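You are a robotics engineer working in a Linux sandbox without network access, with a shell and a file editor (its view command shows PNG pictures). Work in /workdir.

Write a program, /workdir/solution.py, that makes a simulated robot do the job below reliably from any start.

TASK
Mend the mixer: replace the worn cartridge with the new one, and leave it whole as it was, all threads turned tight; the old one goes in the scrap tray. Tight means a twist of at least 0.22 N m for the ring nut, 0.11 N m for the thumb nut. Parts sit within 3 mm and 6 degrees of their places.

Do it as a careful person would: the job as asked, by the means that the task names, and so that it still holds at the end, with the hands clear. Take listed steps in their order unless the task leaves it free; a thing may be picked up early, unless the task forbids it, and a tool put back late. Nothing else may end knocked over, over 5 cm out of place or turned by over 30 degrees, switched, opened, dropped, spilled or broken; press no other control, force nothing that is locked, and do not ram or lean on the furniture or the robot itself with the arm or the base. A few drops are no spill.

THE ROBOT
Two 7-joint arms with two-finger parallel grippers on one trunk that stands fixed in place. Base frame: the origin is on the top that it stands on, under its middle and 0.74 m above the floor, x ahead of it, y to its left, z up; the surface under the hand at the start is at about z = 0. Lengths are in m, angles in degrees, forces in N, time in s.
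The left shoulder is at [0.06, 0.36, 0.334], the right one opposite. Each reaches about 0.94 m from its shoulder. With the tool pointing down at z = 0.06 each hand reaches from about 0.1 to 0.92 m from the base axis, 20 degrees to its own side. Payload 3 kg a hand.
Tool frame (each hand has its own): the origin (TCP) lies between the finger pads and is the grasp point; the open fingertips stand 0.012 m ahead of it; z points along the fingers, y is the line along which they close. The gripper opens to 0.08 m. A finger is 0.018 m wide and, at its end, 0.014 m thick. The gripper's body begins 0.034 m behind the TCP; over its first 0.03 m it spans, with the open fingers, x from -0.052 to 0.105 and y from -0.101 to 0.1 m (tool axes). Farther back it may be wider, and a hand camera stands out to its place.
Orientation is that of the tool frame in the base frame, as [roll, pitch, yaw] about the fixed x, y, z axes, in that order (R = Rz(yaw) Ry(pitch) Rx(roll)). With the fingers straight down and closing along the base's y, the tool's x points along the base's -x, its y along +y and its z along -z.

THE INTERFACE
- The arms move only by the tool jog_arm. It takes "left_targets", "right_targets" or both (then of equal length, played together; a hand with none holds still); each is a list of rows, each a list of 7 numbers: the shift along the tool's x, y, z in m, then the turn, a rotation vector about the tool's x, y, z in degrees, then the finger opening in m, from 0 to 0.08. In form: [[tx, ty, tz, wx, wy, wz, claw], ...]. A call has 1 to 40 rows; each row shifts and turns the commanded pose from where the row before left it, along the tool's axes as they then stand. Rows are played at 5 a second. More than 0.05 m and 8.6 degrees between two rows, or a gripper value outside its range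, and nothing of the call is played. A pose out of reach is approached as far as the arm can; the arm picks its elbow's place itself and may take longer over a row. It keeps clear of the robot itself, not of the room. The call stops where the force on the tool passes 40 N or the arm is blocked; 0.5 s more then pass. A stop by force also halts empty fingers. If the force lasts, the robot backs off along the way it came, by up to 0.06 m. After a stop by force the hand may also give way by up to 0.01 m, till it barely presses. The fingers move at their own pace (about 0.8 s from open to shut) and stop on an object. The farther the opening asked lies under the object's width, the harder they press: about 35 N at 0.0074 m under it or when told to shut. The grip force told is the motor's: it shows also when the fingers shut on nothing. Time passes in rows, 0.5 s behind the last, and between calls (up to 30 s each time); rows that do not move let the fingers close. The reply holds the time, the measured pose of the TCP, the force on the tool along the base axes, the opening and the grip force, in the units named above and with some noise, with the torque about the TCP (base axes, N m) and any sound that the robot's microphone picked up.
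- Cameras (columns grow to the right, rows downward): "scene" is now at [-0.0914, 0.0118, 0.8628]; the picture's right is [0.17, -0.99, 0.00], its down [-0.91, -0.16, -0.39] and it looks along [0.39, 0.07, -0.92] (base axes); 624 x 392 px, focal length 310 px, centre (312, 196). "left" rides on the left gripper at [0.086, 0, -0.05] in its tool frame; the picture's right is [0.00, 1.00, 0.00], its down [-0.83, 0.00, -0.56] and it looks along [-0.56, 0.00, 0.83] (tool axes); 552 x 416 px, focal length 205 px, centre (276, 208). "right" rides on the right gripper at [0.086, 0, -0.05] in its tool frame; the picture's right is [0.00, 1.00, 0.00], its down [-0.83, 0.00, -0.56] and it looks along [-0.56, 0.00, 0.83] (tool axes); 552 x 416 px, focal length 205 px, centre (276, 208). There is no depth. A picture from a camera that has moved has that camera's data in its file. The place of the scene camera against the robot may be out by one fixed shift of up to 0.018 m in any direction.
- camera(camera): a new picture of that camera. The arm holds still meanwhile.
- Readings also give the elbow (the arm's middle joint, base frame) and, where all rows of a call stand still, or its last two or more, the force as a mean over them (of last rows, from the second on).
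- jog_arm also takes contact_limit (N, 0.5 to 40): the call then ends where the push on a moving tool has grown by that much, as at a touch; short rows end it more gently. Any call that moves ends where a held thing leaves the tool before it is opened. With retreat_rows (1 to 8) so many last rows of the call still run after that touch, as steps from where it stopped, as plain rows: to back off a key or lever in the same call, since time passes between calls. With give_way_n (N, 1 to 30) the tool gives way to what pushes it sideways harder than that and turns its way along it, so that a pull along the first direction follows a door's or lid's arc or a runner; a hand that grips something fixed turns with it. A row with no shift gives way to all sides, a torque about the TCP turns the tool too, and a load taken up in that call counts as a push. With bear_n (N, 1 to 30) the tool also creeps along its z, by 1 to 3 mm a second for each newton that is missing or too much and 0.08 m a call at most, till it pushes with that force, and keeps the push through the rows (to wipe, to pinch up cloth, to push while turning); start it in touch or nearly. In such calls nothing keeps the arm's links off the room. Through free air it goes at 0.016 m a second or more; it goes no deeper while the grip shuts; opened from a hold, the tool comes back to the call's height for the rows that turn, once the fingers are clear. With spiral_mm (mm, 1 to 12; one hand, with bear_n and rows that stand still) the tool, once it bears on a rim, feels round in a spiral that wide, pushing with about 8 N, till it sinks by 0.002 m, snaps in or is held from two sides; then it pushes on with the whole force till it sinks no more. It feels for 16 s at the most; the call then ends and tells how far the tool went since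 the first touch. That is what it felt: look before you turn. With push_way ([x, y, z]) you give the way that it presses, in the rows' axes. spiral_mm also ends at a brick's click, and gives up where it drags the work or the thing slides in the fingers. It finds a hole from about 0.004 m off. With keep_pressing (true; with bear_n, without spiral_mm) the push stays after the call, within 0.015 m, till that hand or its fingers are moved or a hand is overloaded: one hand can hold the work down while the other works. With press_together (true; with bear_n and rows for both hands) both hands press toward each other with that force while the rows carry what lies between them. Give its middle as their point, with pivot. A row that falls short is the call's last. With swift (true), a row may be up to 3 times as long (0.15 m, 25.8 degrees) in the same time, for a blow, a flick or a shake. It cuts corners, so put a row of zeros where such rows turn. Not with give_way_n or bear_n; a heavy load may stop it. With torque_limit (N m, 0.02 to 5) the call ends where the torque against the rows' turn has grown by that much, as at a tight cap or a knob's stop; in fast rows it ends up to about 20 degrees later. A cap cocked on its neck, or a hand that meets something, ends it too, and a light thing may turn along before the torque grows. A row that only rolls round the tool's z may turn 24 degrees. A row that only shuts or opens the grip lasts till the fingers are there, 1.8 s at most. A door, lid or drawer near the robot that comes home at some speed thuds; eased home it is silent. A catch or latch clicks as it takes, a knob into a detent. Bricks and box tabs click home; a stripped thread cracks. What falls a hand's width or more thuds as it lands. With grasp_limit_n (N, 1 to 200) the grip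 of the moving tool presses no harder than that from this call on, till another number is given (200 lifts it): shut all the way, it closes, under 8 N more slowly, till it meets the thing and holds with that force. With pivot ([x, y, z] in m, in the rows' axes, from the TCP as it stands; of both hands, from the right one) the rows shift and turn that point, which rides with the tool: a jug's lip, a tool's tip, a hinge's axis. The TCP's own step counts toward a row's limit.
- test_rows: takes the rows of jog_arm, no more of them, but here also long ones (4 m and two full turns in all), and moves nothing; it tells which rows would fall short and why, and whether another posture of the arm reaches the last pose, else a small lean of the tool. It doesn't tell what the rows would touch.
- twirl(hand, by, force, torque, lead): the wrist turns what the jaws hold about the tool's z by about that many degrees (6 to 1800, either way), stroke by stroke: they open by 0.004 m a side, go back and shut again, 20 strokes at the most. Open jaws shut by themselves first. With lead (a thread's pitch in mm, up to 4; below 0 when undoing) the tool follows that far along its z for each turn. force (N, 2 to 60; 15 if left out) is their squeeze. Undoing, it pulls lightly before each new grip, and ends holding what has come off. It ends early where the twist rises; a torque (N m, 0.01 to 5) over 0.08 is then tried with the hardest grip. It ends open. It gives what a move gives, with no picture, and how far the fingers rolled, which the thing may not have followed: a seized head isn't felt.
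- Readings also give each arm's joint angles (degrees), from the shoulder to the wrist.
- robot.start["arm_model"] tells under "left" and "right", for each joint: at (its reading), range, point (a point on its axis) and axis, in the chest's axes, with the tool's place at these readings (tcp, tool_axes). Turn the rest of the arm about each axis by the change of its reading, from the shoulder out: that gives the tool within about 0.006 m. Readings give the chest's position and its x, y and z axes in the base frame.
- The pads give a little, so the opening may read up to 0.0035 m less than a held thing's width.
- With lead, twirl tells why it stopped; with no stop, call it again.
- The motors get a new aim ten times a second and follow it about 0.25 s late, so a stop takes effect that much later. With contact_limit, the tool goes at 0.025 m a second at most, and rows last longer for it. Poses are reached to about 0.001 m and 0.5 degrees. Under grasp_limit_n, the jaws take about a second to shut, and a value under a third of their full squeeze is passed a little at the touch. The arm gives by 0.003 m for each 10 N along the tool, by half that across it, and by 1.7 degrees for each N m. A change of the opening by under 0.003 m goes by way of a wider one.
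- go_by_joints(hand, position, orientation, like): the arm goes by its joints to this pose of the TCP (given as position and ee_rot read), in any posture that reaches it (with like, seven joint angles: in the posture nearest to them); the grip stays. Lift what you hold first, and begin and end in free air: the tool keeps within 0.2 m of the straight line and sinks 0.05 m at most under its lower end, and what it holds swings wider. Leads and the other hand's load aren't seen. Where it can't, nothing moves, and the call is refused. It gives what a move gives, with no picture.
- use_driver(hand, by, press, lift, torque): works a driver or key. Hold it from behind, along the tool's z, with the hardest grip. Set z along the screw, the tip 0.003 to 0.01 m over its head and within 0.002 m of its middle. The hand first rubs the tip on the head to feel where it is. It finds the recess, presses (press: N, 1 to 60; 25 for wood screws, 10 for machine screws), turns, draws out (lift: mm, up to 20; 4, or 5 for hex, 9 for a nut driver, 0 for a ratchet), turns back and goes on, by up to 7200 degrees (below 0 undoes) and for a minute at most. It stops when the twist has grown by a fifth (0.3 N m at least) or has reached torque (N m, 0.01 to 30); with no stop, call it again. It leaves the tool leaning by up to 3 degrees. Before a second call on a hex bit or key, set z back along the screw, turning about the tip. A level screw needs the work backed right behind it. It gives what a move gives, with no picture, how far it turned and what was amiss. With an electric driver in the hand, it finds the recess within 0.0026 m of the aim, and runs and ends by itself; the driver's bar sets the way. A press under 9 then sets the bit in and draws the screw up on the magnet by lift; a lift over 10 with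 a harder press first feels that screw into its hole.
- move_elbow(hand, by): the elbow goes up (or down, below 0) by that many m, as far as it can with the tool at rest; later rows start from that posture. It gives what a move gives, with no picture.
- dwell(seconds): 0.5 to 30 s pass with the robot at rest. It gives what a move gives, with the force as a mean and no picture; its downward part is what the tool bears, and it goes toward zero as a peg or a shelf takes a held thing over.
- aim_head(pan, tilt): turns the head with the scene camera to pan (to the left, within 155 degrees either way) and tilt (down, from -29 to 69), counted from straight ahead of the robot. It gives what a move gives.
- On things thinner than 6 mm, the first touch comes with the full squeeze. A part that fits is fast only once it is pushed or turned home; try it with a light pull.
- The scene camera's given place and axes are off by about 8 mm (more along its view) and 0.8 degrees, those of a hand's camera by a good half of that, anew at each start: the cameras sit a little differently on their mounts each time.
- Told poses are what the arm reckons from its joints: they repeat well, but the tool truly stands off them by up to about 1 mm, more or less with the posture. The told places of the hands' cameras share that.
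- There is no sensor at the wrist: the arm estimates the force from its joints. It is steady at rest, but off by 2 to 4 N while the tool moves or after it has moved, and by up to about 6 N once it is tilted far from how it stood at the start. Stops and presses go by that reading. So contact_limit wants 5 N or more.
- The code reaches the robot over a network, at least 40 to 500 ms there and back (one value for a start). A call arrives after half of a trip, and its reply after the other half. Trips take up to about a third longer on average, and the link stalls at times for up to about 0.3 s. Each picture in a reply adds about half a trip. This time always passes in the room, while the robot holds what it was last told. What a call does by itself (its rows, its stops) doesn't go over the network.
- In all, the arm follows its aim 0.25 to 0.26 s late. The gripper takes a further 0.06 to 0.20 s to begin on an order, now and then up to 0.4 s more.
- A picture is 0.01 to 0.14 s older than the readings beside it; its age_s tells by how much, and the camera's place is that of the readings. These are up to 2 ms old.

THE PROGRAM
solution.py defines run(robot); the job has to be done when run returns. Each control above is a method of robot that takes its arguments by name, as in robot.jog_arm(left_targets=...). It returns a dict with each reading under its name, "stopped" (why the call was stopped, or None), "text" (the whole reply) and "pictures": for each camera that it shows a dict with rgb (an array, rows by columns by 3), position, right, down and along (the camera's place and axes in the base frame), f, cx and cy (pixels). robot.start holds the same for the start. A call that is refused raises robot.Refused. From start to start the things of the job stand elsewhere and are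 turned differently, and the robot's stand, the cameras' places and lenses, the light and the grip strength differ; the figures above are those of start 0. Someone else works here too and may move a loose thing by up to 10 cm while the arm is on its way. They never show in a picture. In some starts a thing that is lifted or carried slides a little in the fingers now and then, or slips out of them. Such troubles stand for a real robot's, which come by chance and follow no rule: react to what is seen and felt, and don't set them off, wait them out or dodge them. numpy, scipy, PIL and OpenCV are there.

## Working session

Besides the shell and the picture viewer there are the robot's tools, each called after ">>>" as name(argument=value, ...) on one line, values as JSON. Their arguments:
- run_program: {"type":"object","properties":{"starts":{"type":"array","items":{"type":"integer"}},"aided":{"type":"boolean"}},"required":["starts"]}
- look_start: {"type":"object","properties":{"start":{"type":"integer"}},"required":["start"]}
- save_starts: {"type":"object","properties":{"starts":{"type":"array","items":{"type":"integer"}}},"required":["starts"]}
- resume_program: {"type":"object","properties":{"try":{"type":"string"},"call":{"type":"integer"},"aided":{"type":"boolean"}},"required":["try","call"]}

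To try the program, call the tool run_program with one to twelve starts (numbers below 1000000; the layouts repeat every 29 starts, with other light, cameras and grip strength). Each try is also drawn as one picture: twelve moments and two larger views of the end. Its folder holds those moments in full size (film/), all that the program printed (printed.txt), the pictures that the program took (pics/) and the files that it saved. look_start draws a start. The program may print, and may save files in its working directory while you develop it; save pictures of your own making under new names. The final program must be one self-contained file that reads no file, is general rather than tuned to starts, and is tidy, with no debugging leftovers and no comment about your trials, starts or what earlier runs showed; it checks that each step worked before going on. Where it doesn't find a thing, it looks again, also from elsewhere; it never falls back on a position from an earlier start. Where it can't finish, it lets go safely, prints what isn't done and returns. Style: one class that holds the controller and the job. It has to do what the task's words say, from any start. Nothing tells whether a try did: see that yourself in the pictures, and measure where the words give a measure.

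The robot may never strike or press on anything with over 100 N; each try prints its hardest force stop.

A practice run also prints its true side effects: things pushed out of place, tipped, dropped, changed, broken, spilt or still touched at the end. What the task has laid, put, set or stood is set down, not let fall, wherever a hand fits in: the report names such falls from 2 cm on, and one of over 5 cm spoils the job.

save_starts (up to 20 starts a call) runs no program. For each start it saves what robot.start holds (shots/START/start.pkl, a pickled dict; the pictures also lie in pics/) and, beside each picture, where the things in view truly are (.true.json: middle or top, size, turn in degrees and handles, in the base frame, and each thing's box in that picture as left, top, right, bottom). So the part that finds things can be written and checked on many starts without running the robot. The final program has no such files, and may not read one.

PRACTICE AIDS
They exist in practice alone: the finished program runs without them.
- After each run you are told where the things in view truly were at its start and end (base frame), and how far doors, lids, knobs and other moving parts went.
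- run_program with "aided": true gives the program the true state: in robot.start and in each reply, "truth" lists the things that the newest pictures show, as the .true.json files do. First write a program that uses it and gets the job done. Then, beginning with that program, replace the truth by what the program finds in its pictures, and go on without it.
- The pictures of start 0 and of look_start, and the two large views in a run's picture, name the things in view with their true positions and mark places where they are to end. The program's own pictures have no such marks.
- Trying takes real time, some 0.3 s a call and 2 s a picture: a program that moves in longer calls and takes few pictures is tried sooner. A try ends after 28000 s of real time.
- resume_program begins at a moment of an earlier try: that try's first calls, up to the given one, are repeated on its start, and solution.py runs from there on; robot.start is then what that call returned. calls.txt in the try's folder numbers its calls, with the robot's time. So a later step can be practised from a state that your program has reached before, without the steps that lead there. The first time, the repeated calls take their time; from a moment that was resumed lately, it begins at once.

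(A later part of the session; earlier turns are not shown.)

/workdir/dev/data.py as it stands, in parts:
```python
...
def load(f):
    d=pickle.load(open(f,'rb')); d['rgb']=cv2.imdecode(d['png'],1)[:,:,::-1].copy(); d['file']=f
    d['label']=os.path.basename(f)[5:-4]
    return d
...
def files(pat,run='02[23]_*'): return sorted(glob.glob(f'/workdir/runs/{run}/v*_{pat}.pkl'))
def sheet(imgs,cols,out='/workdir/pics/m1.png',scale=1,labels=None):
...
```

View /workdir/pics/m1.png

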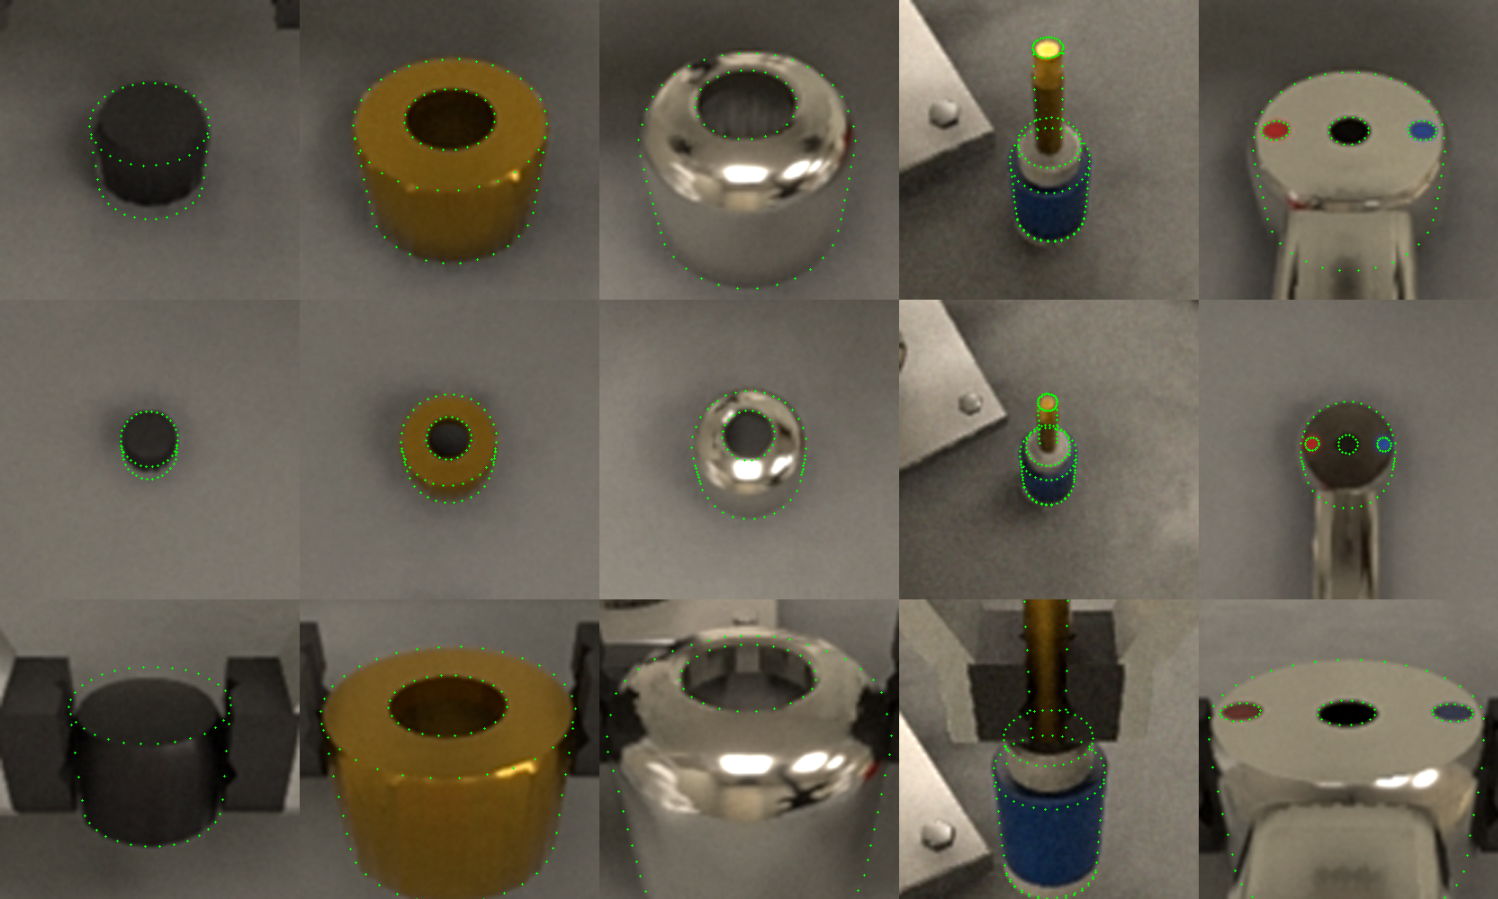

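```bash
cd /workdir; ls; ls dev runs | head -100; cat dev/v1.py
```

```text
dev
mm.py
mont.py
ortho.py
pics
runs
shots
solution.py
start0
tab.py
dev:
b2.py
base.py
cal0.py
data.py
geo.py
p1.py
ref.pkl
v1.py
vis.py

runs:
002_start1
004_start0
005_start0
006_start0
007_start0
008_start0
009_start0
010_start0
011_start0
012_start0
013_start0
014_start0
015_start0
016_start0
017_start0
018_start0
019_start0
020_start1
020_start8
021_start1
021_start8
022_start1
022_start25
022_start3
022_start8
023_start10
023_start11
023_start12
023_start13
023_start2
023_start20
023_start28
023_start4
023_start5
023_start6
023_start7
023_start9
024_start14
024_start15
024_start16
024_start17
024_start18
024_start19
024_start21
024_start22
024_start23
024_start24
024_start26
024_start27
025_start14
025_start15
025_start16
025_start17
025_start19
025_start21
025_start22
025_start23
025_start25
025_start26
025_start3
025_start5
026_start13
027_start13
import numpy as np, cv2, pickle
from scipy.spatial.transform import Rotation
np.set_printoptions(precision=4, suppress=True, linewidth=200)

SHOULDER = np.array([0.06, -0.36])
PARTS = {
    'thumb nut': dict(seat=0.165, height=0.017, width=0.025, grip=0.0145, mouth=0.173),
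    'mixer handle': dict(seat=0.143, height=0.022, width=0.043, grip=0.0145, mouth=0.173),
    'dome cover': dict(seat=0.105, height=0.036, width=0.048, grip=0.0355, mouth=0.173),
    'ring nut': dict(seat=0.1075, height=0.0245, width=0.041, grip=0.028, mouth=0.173),
    'worn cartridge': dict(seat=0.094, height=0.079, width=0.008, grip=0.056, mouth=0.117),
    'new cartridge': dict(seat=0.094, height=0.079, width=0.008, grip=0.056, mouth=0.117),
}
import builtins
_log = open('log.txt', 'w')
def print(*a): builtins.print(*a, file=_log, flush=True)
def say(*a): builtins.print(*a); print(*a)
class Trouble(Exception): pass
def upright(yaw):
    return Rotation.from_euler('xyz', [180, 0, 180 + yaw], degrees=True).as_matrix()
def heading(deg):
    return np.array([np.cos(np.radians(deg)), np.sin(np.radians(deg))])
def posts(a, b, radius, top):
    n = int(np.linalg.norm(np.subtract(b, a)) / max(radius, 0.015)) + 2
    return np.c_[np.linspace(a, b, n), np.full(n, radius), np.full(n, top)]

class Job:
    def __init__(self, robot):
        self.robot = robot; self.now = robot.start
        self.resync(); self.claw = 0.08; self.held = None; self.n = 0
        self.shapes = {'robot': np.array([[0, 0, 0.06, 0.14], [-0.04, 0, 0.035, 0.9], [0.06, 0.36, 0.1, 0.9], [0.06, -0.36, 0.1, 0.3]])}
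        self.where = {}; self.seen = {}
    def pose(self):
        return np.array(self.now['right_position']), Rotation.from_euler('xyz', self.now['right_ee_rot'], degrees=True).as_matrix()
    def resync(self):
        self.aim, self.frame = self.pose()
    def natural(self, xy):
        d = np.asarray(xy[:2]) - SHOULDER
        return np.degrees(np.arctan2(d[1], d[0]))
    def yaw(self):
        y = np.degrees(np.arctan2(-self.frame[1, 0], -self.frame[0, 0]))
        return y + 360 * round((self.natural(self.aim) - self.now['right_joint angles'][6] - y) / 360)
    def log(self, tag, j=False):
        l = self.now; h = 'right'
        tr = ''
        for t in l.get('truth') or []:
            if t['name'] == self.held: tr = f"TRUE rel={np.round((np.array(t['centre'])-self.pose()[0])*1000,1)} tilt={t['tilt']} yaw={t['yaw']}"
        print(f"[{tag}] t={l['time_s']} p={l[h+'_position']} e={np.round((self.pose()[0]-self.aim)*1000,1)} F={l[h+'_force']} gap={l[h+'_finger_gap']} gf={l[h+'_gripper_force']} {tr} {l[h+'_joint angles'] if j else ''} {l.get('heard') or ''} {(l['stopped'] or '').replace('stopped in row','row').replace(' (right hand)','').replace('the force on the tool changed by as much as was asked','TOUCH').split(';')[0][:150]}")
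    def play(self, rows, **kw):
        for i in range(0, len(rows), 40):
            part = [[float(v) for v in r] for r in rows[i:i + 40]]
            self.now = self.robot.jog_arm(right_targets=part, **kw)
            self.claw = part[-1][6]; self.watch(len(part), kw)
            for r in part:
                self.aim = self.aim + self.frame @ r[:3]
                self.frame = self.frame @ Rotation.from_rotvec(r[3:6], degrees=True).as_matrix()
            why = self.now['stopped']
            if why and 'contact_limit' in kw and 'row\'s line' in why:
                self.aim[2] = self.pose()[0][2]
                return why
            if why or 'bear_n' in kw:
                self.resync()
                if why: self.log('STOP', True); print(why)
                return why
    def watch(self, n, kw):
        cur = None
        for t in self.now.get('truth') or []:
            if t['name'] == self.held:
                p, R = self.pose()
                cur = (self.held, 1000 * R.T @ (np.array(t['centre']) - p), t['yaw'] - np.degrees(np.arctan2(R[1, 0], R[0, 0])), t['tilt'])
        old = getattr(self, 'rel', None); self.rel = cur
        if cur and old and cur[0] == old[0]:
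            dy = (cur[2] - old[2] + 180) % 360 - 180
            if np.abs(cur[1] - old[1]).max() > 1.7 or abs(dy) > 3.5 or abs(cur[3] - old[3]) > 2:
                say('SLIDE', self.held, self.now['time_s'], n, list(kw), np.round(cur[1] - old[1], 1), round(dy), cur[3], self.now['right_position'], self.now['right_finger_gap'])
    def rows(self, way, step=0.03, claw=None):
        p0, R0, out = self.aim, self.frame, []
        for p, R in way:
            turn = Rotation.from_matrix(R0.T @ R).as_rotvec(degrees=True)
            n = int(max(np.linalg.norm(p - p0) / step, np.linalg.norm(turn) / 8)) + 1
            for i in range(n):
                Ri = R0 @ Rotation.from_rotvec(turn * i / n, degrees=True).as_matrix()
                out.append([*Ri.T @ (p - p0) / n, *turn / n, self.claw if claw is None else claw])
            p0, R0 = p, R
        return out
    def line(self, p, R=None, step=0.03, claw=None, **kw):
        return self.play(self.rows([(np.array(p, float), self.frame if R is None else R)], step, claw), **kw)
    def vert(self, z, step=0.03, **kw):
        return self.line([*self.aim[:2], z], step=step, **kw)
    def jaws(self, claw):
        self.play([[0, 0, 0, 0, 0, 0, claw]])
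    def hand(self, xy, yaw, claw):
        half = claw / 2
        own = [[0, y, 0.036, 0.034] for y in (-0.07, -0.035, 0, 0.035, 0.07)]
        own += [[0.086, 0, 0.028, 0.028], [0.05, 0, 0.025, 0.034], [-0.028, 0, 0.028, 0.04], [0, 0, 0.06, 0.1]]
        own += [[0, s * (half + 0.007), 0.012, -0.012] for s in (-1, 1)] + [[0, s * (half + 0.016), 0.016, 0.008] for s in (-1, 1)]
        if self.held:
            part = PARTS[self.held]
            own.append([0, 0, max(part['width'], 0.025) / 2, -part['grip']])
            if self.held == 'mixer handle':
                own += [[x, 0, 0.017, -part['grip']] for x in (0.03, 0.05, 0.073)]
        own = np.array(own)
        own[:, :2] = xy + own[:, :2] @ upright(yaw)[:2, :2].T
        return np.vstack([own, [*(xy - 0.088 * heading(self.natural(xy))), 0.065, 0.14]])
    def gaps(self, xy, yaw, claw, skip=()):
        own = self.hand(np.asarray(xy), yaw, claw)
        room = np.vstack([v for k, v in self.shapes.items() if k not in skip and k != self.held])
        gap = np.linalg.norm(own[:, None, :2] - room[None, :, :2], axis=2) - own[:, None, 2] - room[None, :, 2]
        return gap, room[None, :, 3] - own[:, None, 3]
    def clearance(self, p, yaw, claw, skip=()):
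        gap, floor = self.gaps(p[:2], yaw, claw, skip)
        return np.maximum(gap, 2 * (p[2] - floor)).min()
    def travel(self, p, yaw, claw=None):
        p = np.array(p, float); claw = self.claw if claw is None else claw
        y0 = self.yaw()
        n = int(max(np.linalg.norm(p[:2] - self.aim[:2]) / 0.028, abs(yaw - y0) / 7.9)) + 2
        xys, yaws = np.linspace(self.aim[:2], p[:2], n), np.linspace(y0, yaw, n)
        need = []
        for xy, y in zip(xys, yaws):
            gap, floor = self.gaps(xy, y, max(claw, self.now['right_finger_gap']), ['robot'])
            need.append(max(floor[gap < 0.025].max(initial=0) + 0.014, 0.035 + (PARTS[self.held]['grip'] if self.held else 0.012)))
        need = np.maximum(need[:-1], need[1:])
        level = np.minimum(np.maximum.accumulate(np.r_[self.aim[2], need])[1:], np.maximum.accumulate(np.r_[p[2], need[::-1]])[1:][::-1])
        way, z = [], self.aim[2]
        for i, h in enumerate(level):
            if abs(h - z) > 1e-4: way.append((np.r_[xys[i], h], upright(yaws[i])))
            way.append((np.r_[xys[i + 1], h], upright(yaws[i + 1]))); z = h
        way.append((p, upright(yaw)))
        why = self.play(self.rows(way, claw=claw))
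        if why: raise Trouble(why)
        if np.linalg.norm(self.pose()[0] - p) > 0.003:
            self.log('SHORT', True); self.resync(); self.line(p, upright(yaw))
        if np.linalg.norm(self.pose()[0] - p) > 0.004: self.log('SHORT2', True); raise Trouble('short')
    def trim(self):
        p, R = self.pose(); want, frame = self.aim, self.frame
        if np.linalg.norm(p - want) > 0.0006 or np.degrees(Rotation.from_matrix(R.T @ frame).magnitude()) > 0.4:
            self.aim = (want + 3 * p) / 4; self.frame = R
            self.line(want, frame)
    def shot(self, name, cam='right'):
        r = self.robot.camera(camera=cam); self.now = {**self.now, 'heard': None, 'stopped': None, **r}
        if self.n == 0: print(list(r))
        p = self.now['pictures'][cam]; self.n += 1
        d = {k: v for k, v in p.items() if k != 'rgb'}
        d.update(png=cv2.imencode('.png', p['rgb'][:, :, ::-1])[1], truth=self.now.get('truth'), held=self.held, read={k: v for k, v in self.now.items() if k not in ('pictures', 'text', 'truth')})
        pickle.dump(d, open(f"v{self.n:03d}_{name.replace(' ', '')}.pkl", 'wb'))
        for t in self.now.get('truth') or []: self.note(t)
        return p
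    def note(self, t):
        name = t['name']; c = np.array(t.get('centre', t.get('top'))); a = t['yaw']
        if name == 'scrap tray' or name == self.held: return
        if name == 'mixer handle':
            c = c + np.r_[0.033 * heading(a + 90), 0]
        old = self.seen.get(name)
        if old is not None and np.linalg.norm(old - c) > 0.004 and (name in self.where): say('MOVED', name, old, c, t['yaw'], t.get('tilt'), 'at', self.now['time_s'])
        self.seen[name] = c
        if name == 'leaflet':
            u, v = heading(a), heading(a + 90)
            self.shapes[name] = np.vstack([posts(c[:2] + s * v - 0.205 * u, c[:2] + s * v + 0.205 * u, 0.008, 0.268 * (1 - abs(s) / 0.105)) for s in np.arange(-0.09, 0.091, 0.015)])
        elif name == 'scrap':
            u, v = heading(a), heading(a + 90)
            self.shapes[name] = np.vstack([posts(c[:2] + s * u - 0.06 * v, c[:2] + s * u + 0.06 * v, 0.018, 0.029) for s in np.linspace(-0.05, 0.05, 5)])
        elif c[2] < 0.06:
            self.place(name, c[:2], a + 90)
        else: return
        self.where[name] = (c[:2], a + 90, t.get('tilt', 0))
    def place(self, name, xy, yaw):
        part = PARTS[name]
        s = posts(xy, xy, max(part['width'], 0.025) / 2, part['height'] + 0.004)
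        if name == 'mixer handle': s = np.vstack([s, posts(xy, xy - 0.073 * heading(yaw), 0.017, 0.027)])
        self.shapes[name] = s
    def mixer_shape(self, top, lever):
        m = self.axis
        s = [posts(m, m, 0.025, top), posts(m, m - [0.115, 0], 0.018, 0.1)] + [posts(m + [x, -0.055], m + [x, 0.055], 0.02, 0.016) for x in (-0.035, 0, 0.035)]
        if lever: s.append(posts(m, m - [0.075, 0], 0.017, 0.17))
        self.shapes['mixer'] = np.vstack(s)
    def opening(self, name): return max(PARTS[name]['width'], 0.014) + 0.02
    def best_yaw(self, p, claw, skip, yaws=None):
        nat = self.natural(p)
        yaws = [y for y in (np.arange(-120, 300, 10) if yaws is None else yaws) if -95 < y - nat < 185]
        score = [min(self.clearance(p, y, claw, skip), 0.03) - 2e-5 * abs(y) for y in yaws]
        return yaws[int(np.argmax(score))], max(score)
    def park_spot(self, name):
        best = None
        self.shapes['later'] = np.array([[*self.where['scrap'][0], 0.05, 0.085]])
        for x in np.arange(0.16, 0.58, 0.02):
            for y in np.arange(-0.32, 0.33, 0.02):
                xy = np.array([x, y])
                if not 0.38 < np.linalg.norm(xy - SHOULDER) < 0.72: continue
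                c = self.clearance(np.r_[xy, min(PARTS[name]['grip'], 0.02)], 0, self.opening(name))
                s = min(c, 0.04) - 0.04 * np.linalg.norm(xy - self.axis) - 0.03 * max(0, y - self.axis[1])
                if best is None or s > best[0]: best = (s, xy, c)
        del self.shapes['later']
        print('park', name, best)
        return best[1]
    def grab(self, name):
        self.jaws(0.0); self.held = name; self.log('grab ' + name)
        if abs(self.now['right_finger_gap'] - PARTS[name]['width'] + 0.001) > 0.0025: raise Trouble('grip')
    def twirl(self, **kw):
        left = kw.pop('by')
        while True:
            self.now = self.robot.twirl(hand='right', by=left, **kw); self.resync(); self.rel = None
            self.claw = 0.0 if self.now['right_gripper_force'] > 3 else min(0.08, self.now['right_finger_gap'])
            self.log(f"twirl {self.now.get('fingers rolled')} {self.now.get('strokes')}", True)
            left -= self.now['fingers rolled']
            if self.now['stopped'] or abs(left) < 20: return self.now['stopped'] or ''
    def set_down(self, name, xy, floor=0.0, yaw=0, lean=0):
        g = PARTS[name]['grip'] + floor
        R = upright(yaw)
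        if lean:
            a = heading(self.natural(xy) + 90)
            R = Rotation.from_rotvec(np.r_[a, 0] * lean, degrees=True).as_matrix() @ R
            self.travel([*(xy + 0.05 * heading(self.natural(xy))), g + 0.045], yaw)
            self.line([*xy, g + 0.045], R)
        else:
            self.travel([*xy, g + 0.045], yaw)
        self.shot('down_' + name); self.log('over spot', True)
        self.vert(g + 0.012)
        self.vert(g - 0.01, 0.002, contact_limit=5); self.log('put')
        self.jaws(self.opening(name)); self.held = None; self.where.pop(name, None)
        self.vert(g + 0.045)
        if lean: self.line([*(xy + 0.05 * heading(self.natural(xy))), g + 0.06], upright(yaw))
        self.shot('left_' + name); print('   parked', self.where.get(name), xy)
    def take_off(self, name):
        part = PARTS[name]
        self.travel([*self.axis, 0.205], 0, self.opening(name)); self.trim(); self.shot('on_' + name)
        z = max(part['seat'] + part['grip'], 0.1402)
        self.vert(z + 0.008); self.trim(); self.vert(z, 0.003, contact_limit=8)
        self.grab(name); self.shot('grip_' + name)
        if name == 'thumb nut':
            self.twirl(by=-1700, force=30, lead=-1.0)
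        if name == 'ring nut':
            self.twirl(by=-840, force=30, lead=-1.5)
            self.line([*self.axis, 0.1402], upright(self.yaw()), 0.002, contact_limit=8)
            self.twirl(by=-700, force=30, lead=-1.5)
        self.jaws(0.0)
        self.vert(self.aim[2] + 0.008, 0.002); self.log('pull')
        if self.vert(part['mouth'] + part['grip'] + 0.016, 0.01): raise Trouble('lift')
        self.shot('off_' + name); self.log('lifted')
        self.mixer_shape(0.118 if 'cart' in name else 0.174, name == 'thumb nut')
    def pick(self, name):
        part = PARTS[name]; claw = self.opening(name)
        for k in range(4):
            xy, a, tilt = self.where[name]
            if tilt > 10: raise Trouble('tipped ' + name)
            yaw, c = self.best_yaw(np.r_[xy, part['grip']], claw, [name], [a, a - 360, a + 360] if name == 'mixer handle' else None)
            print('pick', name, xy, yaw, c)
            if k == 0:
                self.travel([*xy, 0.2], yaw, claw); self.shot('far_' + name)
                if np.linalg.norm(self.where[name][0] - xy) > 0.003: continue
            self.travel([*xy, part['height'] + 0.035], yaw, claw); self.trim(); self.shot('near_' + name)
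            if np.linalg.norm(self.where[name][0] - xy) < 0.003: break
        self.vert(part['grip'], 0.005, contact_limit=8)
        self.grab(name); self.shot('grip2_' + name); self.shapes.pop(name); self.where.pop(name)
        if self.vert(part['grip'] + 0.04): raise Trouble('lift')
        self.shot('up_' + name); self.log('lifted')
    def fit(self, name):
        part = PARTS[name]
        self.travel([*self.axis, part['mouth'] + part['grip'] + 0.012], 0); self.trim(); self.shot('over_' + name); self.log('over', True)
        home = part['seat'] + part['grip'] + {'thumb nut': 0.003, 'ring nut': 0.0045}.get(name, 0)
        for k in range(3):
            self.vert(home - 0.003, 0.003, contact_limit=7); self.log('in %.1f' % (1000 * (self.pose()[0][2] - home)))
            if self.pose()[0][2] < home + 0.003: break
            self.play([[0, 0, 0, 0, 0, 0, 0]] * 5, bear_n=10, spiral_mm=3); self.log('spiral')
        self.shot('in_' + name)
        if name in ('dome cover', 'mixer handle', 'new cartridge'):
            self.vert(self.aim[2] - 0.004, 0.002); self.log('press'); self.vert(self.aim[2] + 0.004)
        if name == 'ring nut':
            self.jaws(0.05); self.vert(0.1448)
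            self.twirl(by=1300, force=25, torque=0.35, lead=1.5)
        if name == 'thumb nut':
            self.twirl(by=1300, force=20, torque=0.18, lead=1.0)
        if 'nut' in name:
            self.jaws(0.0); y = self.yaw()
            self.play([[0, 0, 0, 0, 0, 1.5, 0]] * 15, torque_limit=0.4 if name == 'ring nut' else 0.2); print('proof', y - self.yaw())
        self.jaws(self.opening(name)); self.held = None
        self.mixer_shape(0.183 if name == 'thumb nut' else 0.174, name in ('thumb nut', 'mixer handle'))
        self.vert(0.205 if name != 'thumb nut' else 0.215); self.shot('done_' + name)
    def run(self):
        for t in self.now['truth']: self.note(t)
        self.axis = self.seen['thumb nut'][:2]; self.mixer_shape(0.183, True)
        self.now = self.robot.go_by_joints(hand='left', position=[0.36, 0.56, 0.52], orientation=[180, 0, 180], like=[0, -30, -35, 125, -20, 85, -25])
        print(self.now['left_joint angles'], self.now['left_elbow'])
        self.line([0.30, -0.10, 0.36], upright(0)); self.shot('over1')
        self.line([0.30, 0.10, 0.36], upright(0)); self.shot('over2')
        self.line([0.22, 0.05, 0.36], upright(90)); self.line([0.22, 0.05, 0.36], upright(180)); self.shot('over3')
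        for yaw, z in ((180, 0.27), (180, 0.21), (90, 0.21), (0, 0.21), (0, 0.27)):
            self.travel([*self.axis, z], yaw); self.shot(f'cal{yaw}')
        for name in ('thumb nut', 'mixer handle', 'dome cover', 'ring nut'):
            self.take_off(name); self.set_down(name, self.park_spot(name))
            if name == 'thumb nut':
                for yaw, z in ((0, 0.25), (90, 0.2), (180, 0.2)):
                    self.travel([*self.axis, z], yaw); self.shot(f'calb{yaw}')
        self.take_off('worn cartridge')
        xy = self.where['scrap'][0]; d = np.linalg.norm(xy - SHOULDER)
        xy = xy + np.clip(0.32 - d, 0, 0.03) * heading(self.natural(xy)); d = np.linalg.norm(xy - SHOULDER)
        self.set_down('worn cartridge', xy, 0.004, 0, max(0, (0.315 - d) / 0.21 * 57))
        for name in ('new cartridge', 'ring nut', 'dome cover', 'mixer handle', 'thumb nut'):
            self.pick(name); self.fit(name)
        self.vert(0.33); self.shot('end')
def run(robot):
    j = Job(robot)
    try: j.run()
    except Trouble as e:
        say('TROUBLE', e, j.held, j.now['time_s'], j.now['right_position']); held = j.held; j.now = robot.dwell(seconds=2); j.resync(); j.held = None; j.jaws(0.07)
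        j.vert(max(j.aim[2], 0.25)); j.shot('trouble'); say([t for t in j.now['truth'] if t['name'] == held]); j.shot('trouble_scene', 'scene')
```

```bash
cd /workdir; cat dev/data.py; echo ------; cat dev/cal0.py; echo ------; cat dev/vis.py; echo ------; cat dev/geo.py; nproc; free -g
```

```text
import pickle, glob, cv2, numpy as np, os
np.set_printoptions(precision=4, suppress=True, linewidth=200)
def load(f):
    d=pickle.load(open(f,'rb')); d['rgb']=cv2.imdecode(d['png'],1)[:,:,::-1].copy(); d['file']=f
    d['label']=os.path.basename(f)[5:-4]
    return d
def tr(d,name):
    for t in d['truth'] or []:
        if t['name']==name: return t
def files(pat,run='02[23]_*'): return sorted(glob.glob(f'/workdir/runs/{run}/v*_{pat}.pkl'))
def sheet(imgs,cols,out='/workdir/pics/m1.png',scale=1,labels=None):
    h=max(i.shape[0] for i in imgs); w=max(i.shape[1] for i in imgs)
    rows=(len(imgs)+cols-1)//cols; S=np.zeros((rows*h,cols*w,3),np.uint8)
    for k,i in enumerate(imgs):
        if i.ndim==2: i=np.dstack([i]*3)
        S[k//cols*h:k//cols*h+i.shape[0],k%cols*w:k%cols*w+i.shape[1]]=i
    if scale!=1: S=cv2.resize(S,None,fx=scale,fy=scale,interpolation=cv2.INTER_CUBIC if scale>1 else cv2.INTER_AREA)
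    if labels:
        for k,l in enumerate(labels): cv2.putText(S,str(l),(int(k%cols*w*scale)+2,int(k//cols*h*scale)+11),0,0.4,(255,255,0),1)
    cv2.imwrite(out,S[:,:,::-1])
def proj(d,P):
    q=np.asarray(P,float)-d['position']; z=q@d['along']
    return np.stack([d['cx']+d['f']*(q@d['right'])/z,d['cy']+d['f']*(q@d['down'])/z],-1)
def crop(d,P,w,h=None):
    h=h or w; u,v=proj(d,P)
    return cv2.getRectSubPix(d['rgb'],(w,h),(float(round(u)),float(round(v))))[::-1,::-1].copy()
------
import sys; sys.path.insert(0,'/workdir/dev')
from data import *
from scipy.optimize import least_squares
from scipy.spatial.transform import Rotation as Ro
def tool(d):
    return np.array(d['read']['right_position']),Ro.from_euler('xyz',d['read']['right_ee_rot'],degrees=True).as_matrix()
def corrected(d,m):
    A=np.array([d['right'],d['down'],d['along']]).T
    e=dict(d); e['position']=d['position']+A@m[:3]; B=A@Ro.from_rotvec(m[3:6]).as_matrix()
    e['right'],e['down'],e['along']=B.T
    if len(m)>6: e['f']=d['f']*(1+m[6])
    return e
def dots(d,P):
    im=np.log(cv2.GaussianBlur(d['rgb'].astype(np.float32),(0,0),0.7)+8)
    c=proj(d,P); dist=np.linalg.norm(P-d['position']); s=d['f']/dist
    out=[]
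    for ch,sg in ((0,1),(2,-1)):
        m=im[...,ch]-(im[...,1]+im[...,2-ch])/2 if ch==0 else im[...,2]-im[...,0]
        k=cv2.GaussianBlur(m,(0,0),0.0013*s)-cv2.GaussianBlur(m,(0,0),0.004*s)
        e=proj(d,P+[0,sg*0.0155,0]); w=int(0.009*s)+2; x,y=int(e[0]),int(e[1])
        sub=k[y-w:y+w,x-w:x+w]; j,i=np.unravel_index(sub.argmax(),sub.shape); x,y=x-w+i,y-w+j
        w=int(0.004*s)+2; sub=m[y-w:y+w+1,x-w:x+w+1]; b=np.median(np.r_[sub[0],sub[-1],sub[:,0],sub[:,-1]])
        W=np.clip((sub-b)/(sub.max()-b)-0.3,0,0.4); J,I=np.mgrid[y-w:y+w+1,x-w:x+w+1]
        out.append([(W*I).sum()/W.sum(),(W*J).sum()/W.sum()])
    return np.array(out)
if __name__=='__main__':
  ref={}
  for r in sorted(glob.glob('/workdir/runs/02[234]_*')):
    obs=[]; ax=None
    for k in ('calb0','calb90','calb180','on_mixerhandle','grip_mixerhandle','left_mixerhandle','far_mixerhandle','near_mixerhandle'):
        f=glob.glob(f'{r}/v*_{k}.pkl')
        if not f: continue
        d=load(f[0]); t=tr(d,'mixer handle')
        if t is None: continue
        on=t['centre'][2]>0.1
        a=np.radians(t['yaw']+90); P=np.array([t['centre'][0]+0.033*np.cos(a),t['centre'][1]+0.033*np.sin(a),0.165 if on else 0.022])
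        if on and ax is None: ax=P
        if not on and k!='left_mixerhandle' and np.linalg.norm(P-P2)>0.003: continue
        if not on: P2=P
        obs.append((d,on,dots(d,P)))
    def res(x,sep=False):
        o=[]
        for d,on,uv in obs:
            e=corrected(d,x[:7]); c=x[7:11] if on else x[11:15]
            u=x[15]*np.array([-np.sin(c[3]),np.cos(c[3]),0])
            o.append((proj(e,np.array([c[:3]+u,c[:3]-u]))-uv).ravel())
        if sep: return o
        return np.r_[np.concatenate(o),x[3:6]/0.01*0.2,x[:3]/0.005*0.1,(x[9]-0.165)/0.001*0.2,(x[13]-0.022)/0.001*0.2,x[6]/0.02*0.2]
    x0=np.r_[np.zeros(7),ax,0,P2,0,0.0155]
    s=least_squares(res,x0,loss='soft_l1',f_scale=0.5,x_scale=0.01); x=s.x
    ref[r]=x[:7]
    print(r[-11:],'t',np.round(x[:3]*1000,1),'r',np.round(np.degrees(x[3:6]),2),'f %.3f'%x[6],'ax',np.round((x[7:10]-ax)*1000,2),'yaw %.1f'%np.degrees(x[10]),'pk',np.round((x[11:14]-P2)*1000,1),'dot %.2f'%(x[15]*1000),'rms %.2f'%np.sqrt(np.mean(np.concatenate(res(x,True))**2)))
  pickle.dump(ref,open('/workdir/dev/ref.pkl','wb'))
------
import numpy as np, cv2
from scipy.spatial.transform import Rotation
from scipy import ndimage

def spin(axis, deg):
    return Rotation.from_euler(axis, deg, degrees=True).as_matrix()

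def ring(r, z, a, b, crease, centre=(0, 0), n=32):
    """Edge pieces of a circle between faces with the profile normals a and b."""
    t = (np.arange(n) + 0.5) * 2 * np.pi / n
    out, up = np.c_[np.cos(t), np.sin(t), 0 * t], np.array([0, 0, 1.0])
    return np.c_[r * out + [*centre, z], np.cross(up, out) * r * 2 * np.pi / n,
                 a[0] * out + a[1] * up, b[0] * out + b[1] * up, np.full(n, crease)]

def lathe(profile, n=32):
    pts = np.array([p[:2] for p in profile], float)
    step = np.diff(pts, axis=0)
    normal = np.c_[step[:, 1], -step[:, 0]] / np.linalg.norm(step, axis=1)[:, None]
    faces = np.vstack([[0, -1], normal, [0, 1]])
    out = [ring(r, z, faces[i], faces[i + 1], c) for i, (r, z, c) in enumerate(profile) if c >= 0]
    t = np.arange(n) * 2 * np.pi / n
    def turned(v, t): return np.c_[v[0] * np.cos(t), v[0] * np.sin(t), np.full(n, v[1])]
    for p, s, m in zip(pts, step, normal):
        k = int(abs(s[1]) / 0.004 + 0.5)
        for i in range(k):
            out.append(np.c_[turned(p + s * (i + 0.5) / k, t), turned(s / k, t), turned(m, t - np.pi / n), turned(m, t + np.pi / n), np.zeros(n)])
    return np.vstack(out)

def mark(r, z, side, centre=(0, 0), n=16):
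    return ring(r, z, (0, side), (0, side), 1, centre, n)

def edge_maps(rgb, g0=0.02):
    im = rgb.astype(np.float32) / np.median(rgb)
    im = cv2.GaussianBlur(np.sqrt(im + 0.02) * 2, (0, 0), 0.8)
    gx, gy = (cv2.Sobel(im, -1, *d, scale=1 / 8) for d in ((1, 0), (0, 1)))
    xx, yy, xy = (gx * gx).mean(2), (gy * gy).mean(2), (gx * gy).mean(2)
    norm = cv2.dilate(xx + yy, np.ones((3, 3))) + g0 ** 2
    return np.dstack([(xx - yy) / norm, 2 * xy / norm])

def sample(maps, uv):
    shape = uv.shape[:-1]
    flat = uv.reshape(-1, 2).astype(np.float32)
    pad = -len(flat) % 1024
    flat = np.vstack([flat, np.zeros((pad, 2), np.float32)]).reshape(-1, 1024, 2)
    out = cv2.remap(maps, flat, None, cv2.INTER_LINEAR)
    return out.reshape(-1, *maps.shape[2:])[:flat.shape[0] * 1024 - pad].reshape(*shape, *maps.shape[2:])

def project(d, P):
    q = (P - d['position']) @ np.array([d['right'], d['down'], d['along']]).T
    return q[..., :2] / np.maximum(q[..., 2:], 0.005) * d['f'] + [d['cx'], d['cy']]

def visible(model, R, p, eye):
    P = model[:, :3] @ R.T
    v = eye - p - P
    a, b = (((model[:, i:i + 3] @ R.T) * v).sum(1) > 0 for i in (6, 9))
    keep = (a != b) | (a & (model[:, 12] > 0))
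    return P[keep], model[keep, 3:6] @ R.T

def score(d, maps, model, R, places):
    places = np.atleast_2d(places)
    P, T = visible(model, R, places.mean(0), d['position'])
    uv = project(d, places[:, None] + P)
    t = project(d, places[:, None] + P + T) - uv
    w = np.linalg.norm(t, axis=2) + 1e-9
    m = sample(maps, uv)
    e = (m[..., 0] * (t[..., 1] ** 2 - t[..., 0] ** 2) - m[..., 1] * 2 * t[..., 0] * t[..., 1]) / w ** 2
    return (w * np.maximum(e, -0.1)).sum(1) / w.sum(1)

def overlay(d, model, R, p, w=130, k=4, centre=None):
    P, T = visible(model, R, p, d['position'])
    c = project(d, p + P.mean(0) if centre is None else centre).round()
    im = cv2.resize(cv2.getRectSubPix(d['rgb'], (w + 1, w + 1), tuple(map(float, c))), None, fx=k, fy=k, interpolation=cv2.INTER_CUBIC)
    im = np.clip(im * (110 / np.median(d['rgb'])), 0, 255).astype(np.uint8)
    for u in (project(d, p + P) - c + w / 2 + 0.5) * k - 0.5:
        cv2.circle(im, tuple(int(round(x)) for x in u), 1, (0, 255, 0), -1)
    return im[::-1, ::-1].copy()
------
import sys; sys.path.insert(0,'/workdir/dev')
from cal0 import *
from vis import *
from scipy.optimize import minimize
ref=pickle.load(open('/workdir/dev/ref.pkl','rb'))
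good=[r for r in ref if r[-11:].strip('/') in '022_start1 022_start25 023_start10 023_start12 023_start2 023_start20 023_start28 023_start6 023_start7 023_start9 024_start17 024_start19 024_start26 024_start27'.split()]
G={
 'thumb nut':([12.2,17.0],lambda g:lathe([(g[0],0,1),(g[0],g[1],1)])),
 'ring nut':([20.3,24.5,9.0],lambda g:np.vstack([lathe([(g[0],0,1),(g[0],g[1],1)]),mark(g[2],g[1],1,n=24)])),
 'dome cover':([23.7,26,21.5,32,15,35.7,10.5,36],lambda g:np.vstack([lathe([(g[0],0,1),(g[0],g[1],0),(g[2],g[3],0),(g[4],g[5],0)]),mark(g[6],g[7],1,n=24)])),
 'new cartridge':([12.3,2.5,31,8.5,40,4,79],lambda g:np.vstack([lathe([(g[0],0,1),(g[0],g[1],1),(g[0],g[2],1),(g[3],g[2],-1),(g[3],g[4],1),(g[5],g[4],-1),(g[5],g[6],1)])])),
 'mixer handle':([21.5,19,19.5,22,4.3,15.2,2.7],lambda g:np.vstack([lathe([(g[0],0,1),(g[0],g[1],0),(g[2],g[3],0)]),mark(g[4],g[3],1),mark(g[6],g[3],1,(0,g[5])),mark(g[6],g[3],1,(0,-g[5]))])),
}
def refine(d,maps,M,R,p,dims=(0,1),span=0.003):
    for s in (span,span/3,span/9,span/27):
        g=np.stack(np.meshgrid(*[np.linspace(-s,s,7) if i in dims else [0] for i in range(3)]),-1).reshape(-1,3)+p
        sc=score(d,maps,M,R,g); p=g[sc.argmax()]
    return p,sc.max()
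if __name__=='__main__':
  ims=[]
  for nm,(g0,mk) in G.items():
    key=nm.replace(' ',''); obs=[]
    for r in good:
        for pre in ('near','far','left','up','over','grip2','off'):
            f=glob.glob(f'{r}/v*_{pre}_{key}.pkl')
            if not f: continue
            d=corrected(load(f[0]),ref[r]); t=tr(d,nm)
            if t is None or t['tilt']>1: continue
            a=np.radians(t['yaw']+90); p=np.array([*t['centre'][:2],t['foot_top_z'][0]])
            if 'handle' in nm: p[:2]+=0.033*np.array([np.cos(a),np.sin(a)])
            obs.append([d,edge_maps(d['rgb']),spin('z',t['yaw']+90),p,pre,p.copy()])
    g=np.array(g0)/1000
    for it in range(3):
        M=mk(g)
        for o in obs: o[3],s=refine(o[0],o[1],M,o[2],o[5],(0,1),0.002); o[6:]=[s]
        for i in range(len(g)):
            c=[]
            for dv in np.linspace(-0.0006,0.0006,7):
                h=g.copy(); h[i]+=dv; M=mk(h)
                c.append((np.mean([score(o[0],o[1],M,o[2],o[3])[0] for o in obs]),h))
            g=max(c,key=lambda x:x[0])[1]
    print(nm,np.round(g*1000,1))
    M=mk(g)
    for pre in ('near','far','left','up','over'):
        oo=[o for o in obs if o[4]==pre]
        if not oo: continue
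        e=np.array([o[3]-o[5] for o in oo])*1000
        print('  ',pre,'score %.2f min %.2f'%(np.mean([o[6] for o in oo]),min(o[6] for o in oo)),'err mean',e.mean(0)[:2].round(2),'sd',e.std(0)[:2].round(2))
        if pre in('near','up','far'): o=oo[0]; ims.append(overlay(o[0],M,o[2],o[3],110,3))
  sheet([ims[i*3+j] for j in range(3) for i in range(5)],5,scale=0.9)
2
               total        used        free      shared  buff/cache   available
Mem:               3           0           3           0           0           3
Swap:              0           0           0
```

```bash
cd /workdir; cat > /tmp/a.py <<'E'
import sys; sys.path.insert(0,'/workdir/dev')
from data import *
r='023_start2'
ims=[];lab=[]
for k in ('over1','over2','over3','cal0','on_thumbnut','near_thumbnut'):
    f=files(k,r)[-1]; ims.append(load(f)['rgb'][::-1,::-1].copy()); lab.append(k)
sheet(ims,3,labels=lab)
E
python3 /tmp/a.py; ls runs/023_start2 | head -120 | tr '\n' ' '; cat shots/2/pics/000_scene.true.json | head -c 3500
```

```text
calls.txt film film.png pics printed.txt solution.py v001_over1.pkl v002_over2.pkl v003_over3.pkl v004_cal180.pkl v005_cal180.pkl v006_cal90.pkl v007_cal0.pkl v008_cal0.pkl v009_on_thumbnut.pkl v010_grip_thumbnut.pkl v011_off_thumbnut.pkl v012_down_thumbnut.pkl v013_left_thumbnut.pkl v014_calb0.pkl v015_calb90.pkl v016_calb180.pkl v017_on_mixerhandle.pkl v018_grip_mixerhandle.pkl v019_off_mixerhandle.pkl v020_down_mixerhandle.pkl v021_left_mixerhandle.pkl v022_on_domecover.pkl v023_grip_domecover.pkl v024_off_domecover.pkl v025_down_domecover.pkl v026_left_domecover.pkl v027_on_ringnut.pkl v028_grip_ringnut.pkl v029_off_ringnut.pkl v030_down_ringnut.pkl v031_left_ringnut.pkl v032_on_worncartridge.pkl v033_grip_worncartridge.pkl v034_off_worncartridge.pkl v035_down_worncartridge.pkl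 v036_left_worncartridge.pkl v037_far_newcartridge.pkl v038_near_newcartridge.pkl v039_grip2_newcartridge.pkl v040_up_newcartridge.pkl v041_over_newcartridge.pkl v042_in_newcartridge.pkl v043_done_newcartridge.pkl v044_far_ringnut.pkl v045_near_ringnut.pkl v046_grip2_ringnut.pkl v047_up_ringnut.pkl v048_over_ringnut.pkl v049_in_ringnut.pkl v050_done_ringnut.pkl v051_far_domecover.pkl v052_near_domecover.pkl v053_grip2_domecover.pkl v054_up_domecover.pkl v055_over_domecover.pkl v056_in_domecover.pkl v057_done_domecover.pkl v058_far_mixerhandle.pkl v059_near_mixerhandle.pkl v060_grip2_mixerhandle.pkl v061_up_mixerhandle.pkl v062_over_mixerhandle.pkl v063_in_mixerhandle.pkl v064_done_mixerhandle.pkl v065_far_thumbnut.pkl v066_near_thumbnut.pkl v067_grip2_thumbnut.pkl v068_up_thumbnut.pkl v069_over_thumbnut.pkl v070_in_thumbnut.pkl v071_done_thumbnut.pkl v072_end.pkl {"time_s": 0.0, "things": [{"name": "new cartridge", "centre": [0.283, 0.123, 0.04], "size": [0.025, 0.025, 0.079], "yaw": 86.0, "tilt": 0, "foot_top_z": [0.0, 0.079], "box": [332, 173, 341, 188]}, {"name": "dome cover", "centre": [0.322, 0.23, 0.123], "size": [0.048, 0.048, 0.036], "yaw": -90.0, "tilt": 0, "foot_top_z": [0.105, 0.141], "box": [301, 140, 317, 154]}, {"name": "mixer handle", "centre": [0.289, 0.23, 0.156], "size": [0.043, 0.109, 0.026], "yaw": -90.0, "tilt": 0, "foot_top_z": [0.143, 0.169], "box": [294, 131, 317, 162]}, {"name": "thumb nut", "centre": [0.322, 0.23, 0.174], "size": [0.025, 0.025, 0.017], "yaw": -90.0, "tilt": 0, "foot_top_z": [0.165, 0.182], "box": [304, 129, 313, 139]}, {"name": "scrap", "top": [0.182, -0.03, 0.004], "size": [0.124, 0.144], "yaw": -47.0}, {"name": "leaflet", "centre": [0.541, 0.289, 0.133], "size": [0.42, 0.193, 0.265], "yaw": -84.0, "tilt": 0, "foot_top_z": [0.0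, 0.265], "box": [254, 21, 396, 144]}]}
```

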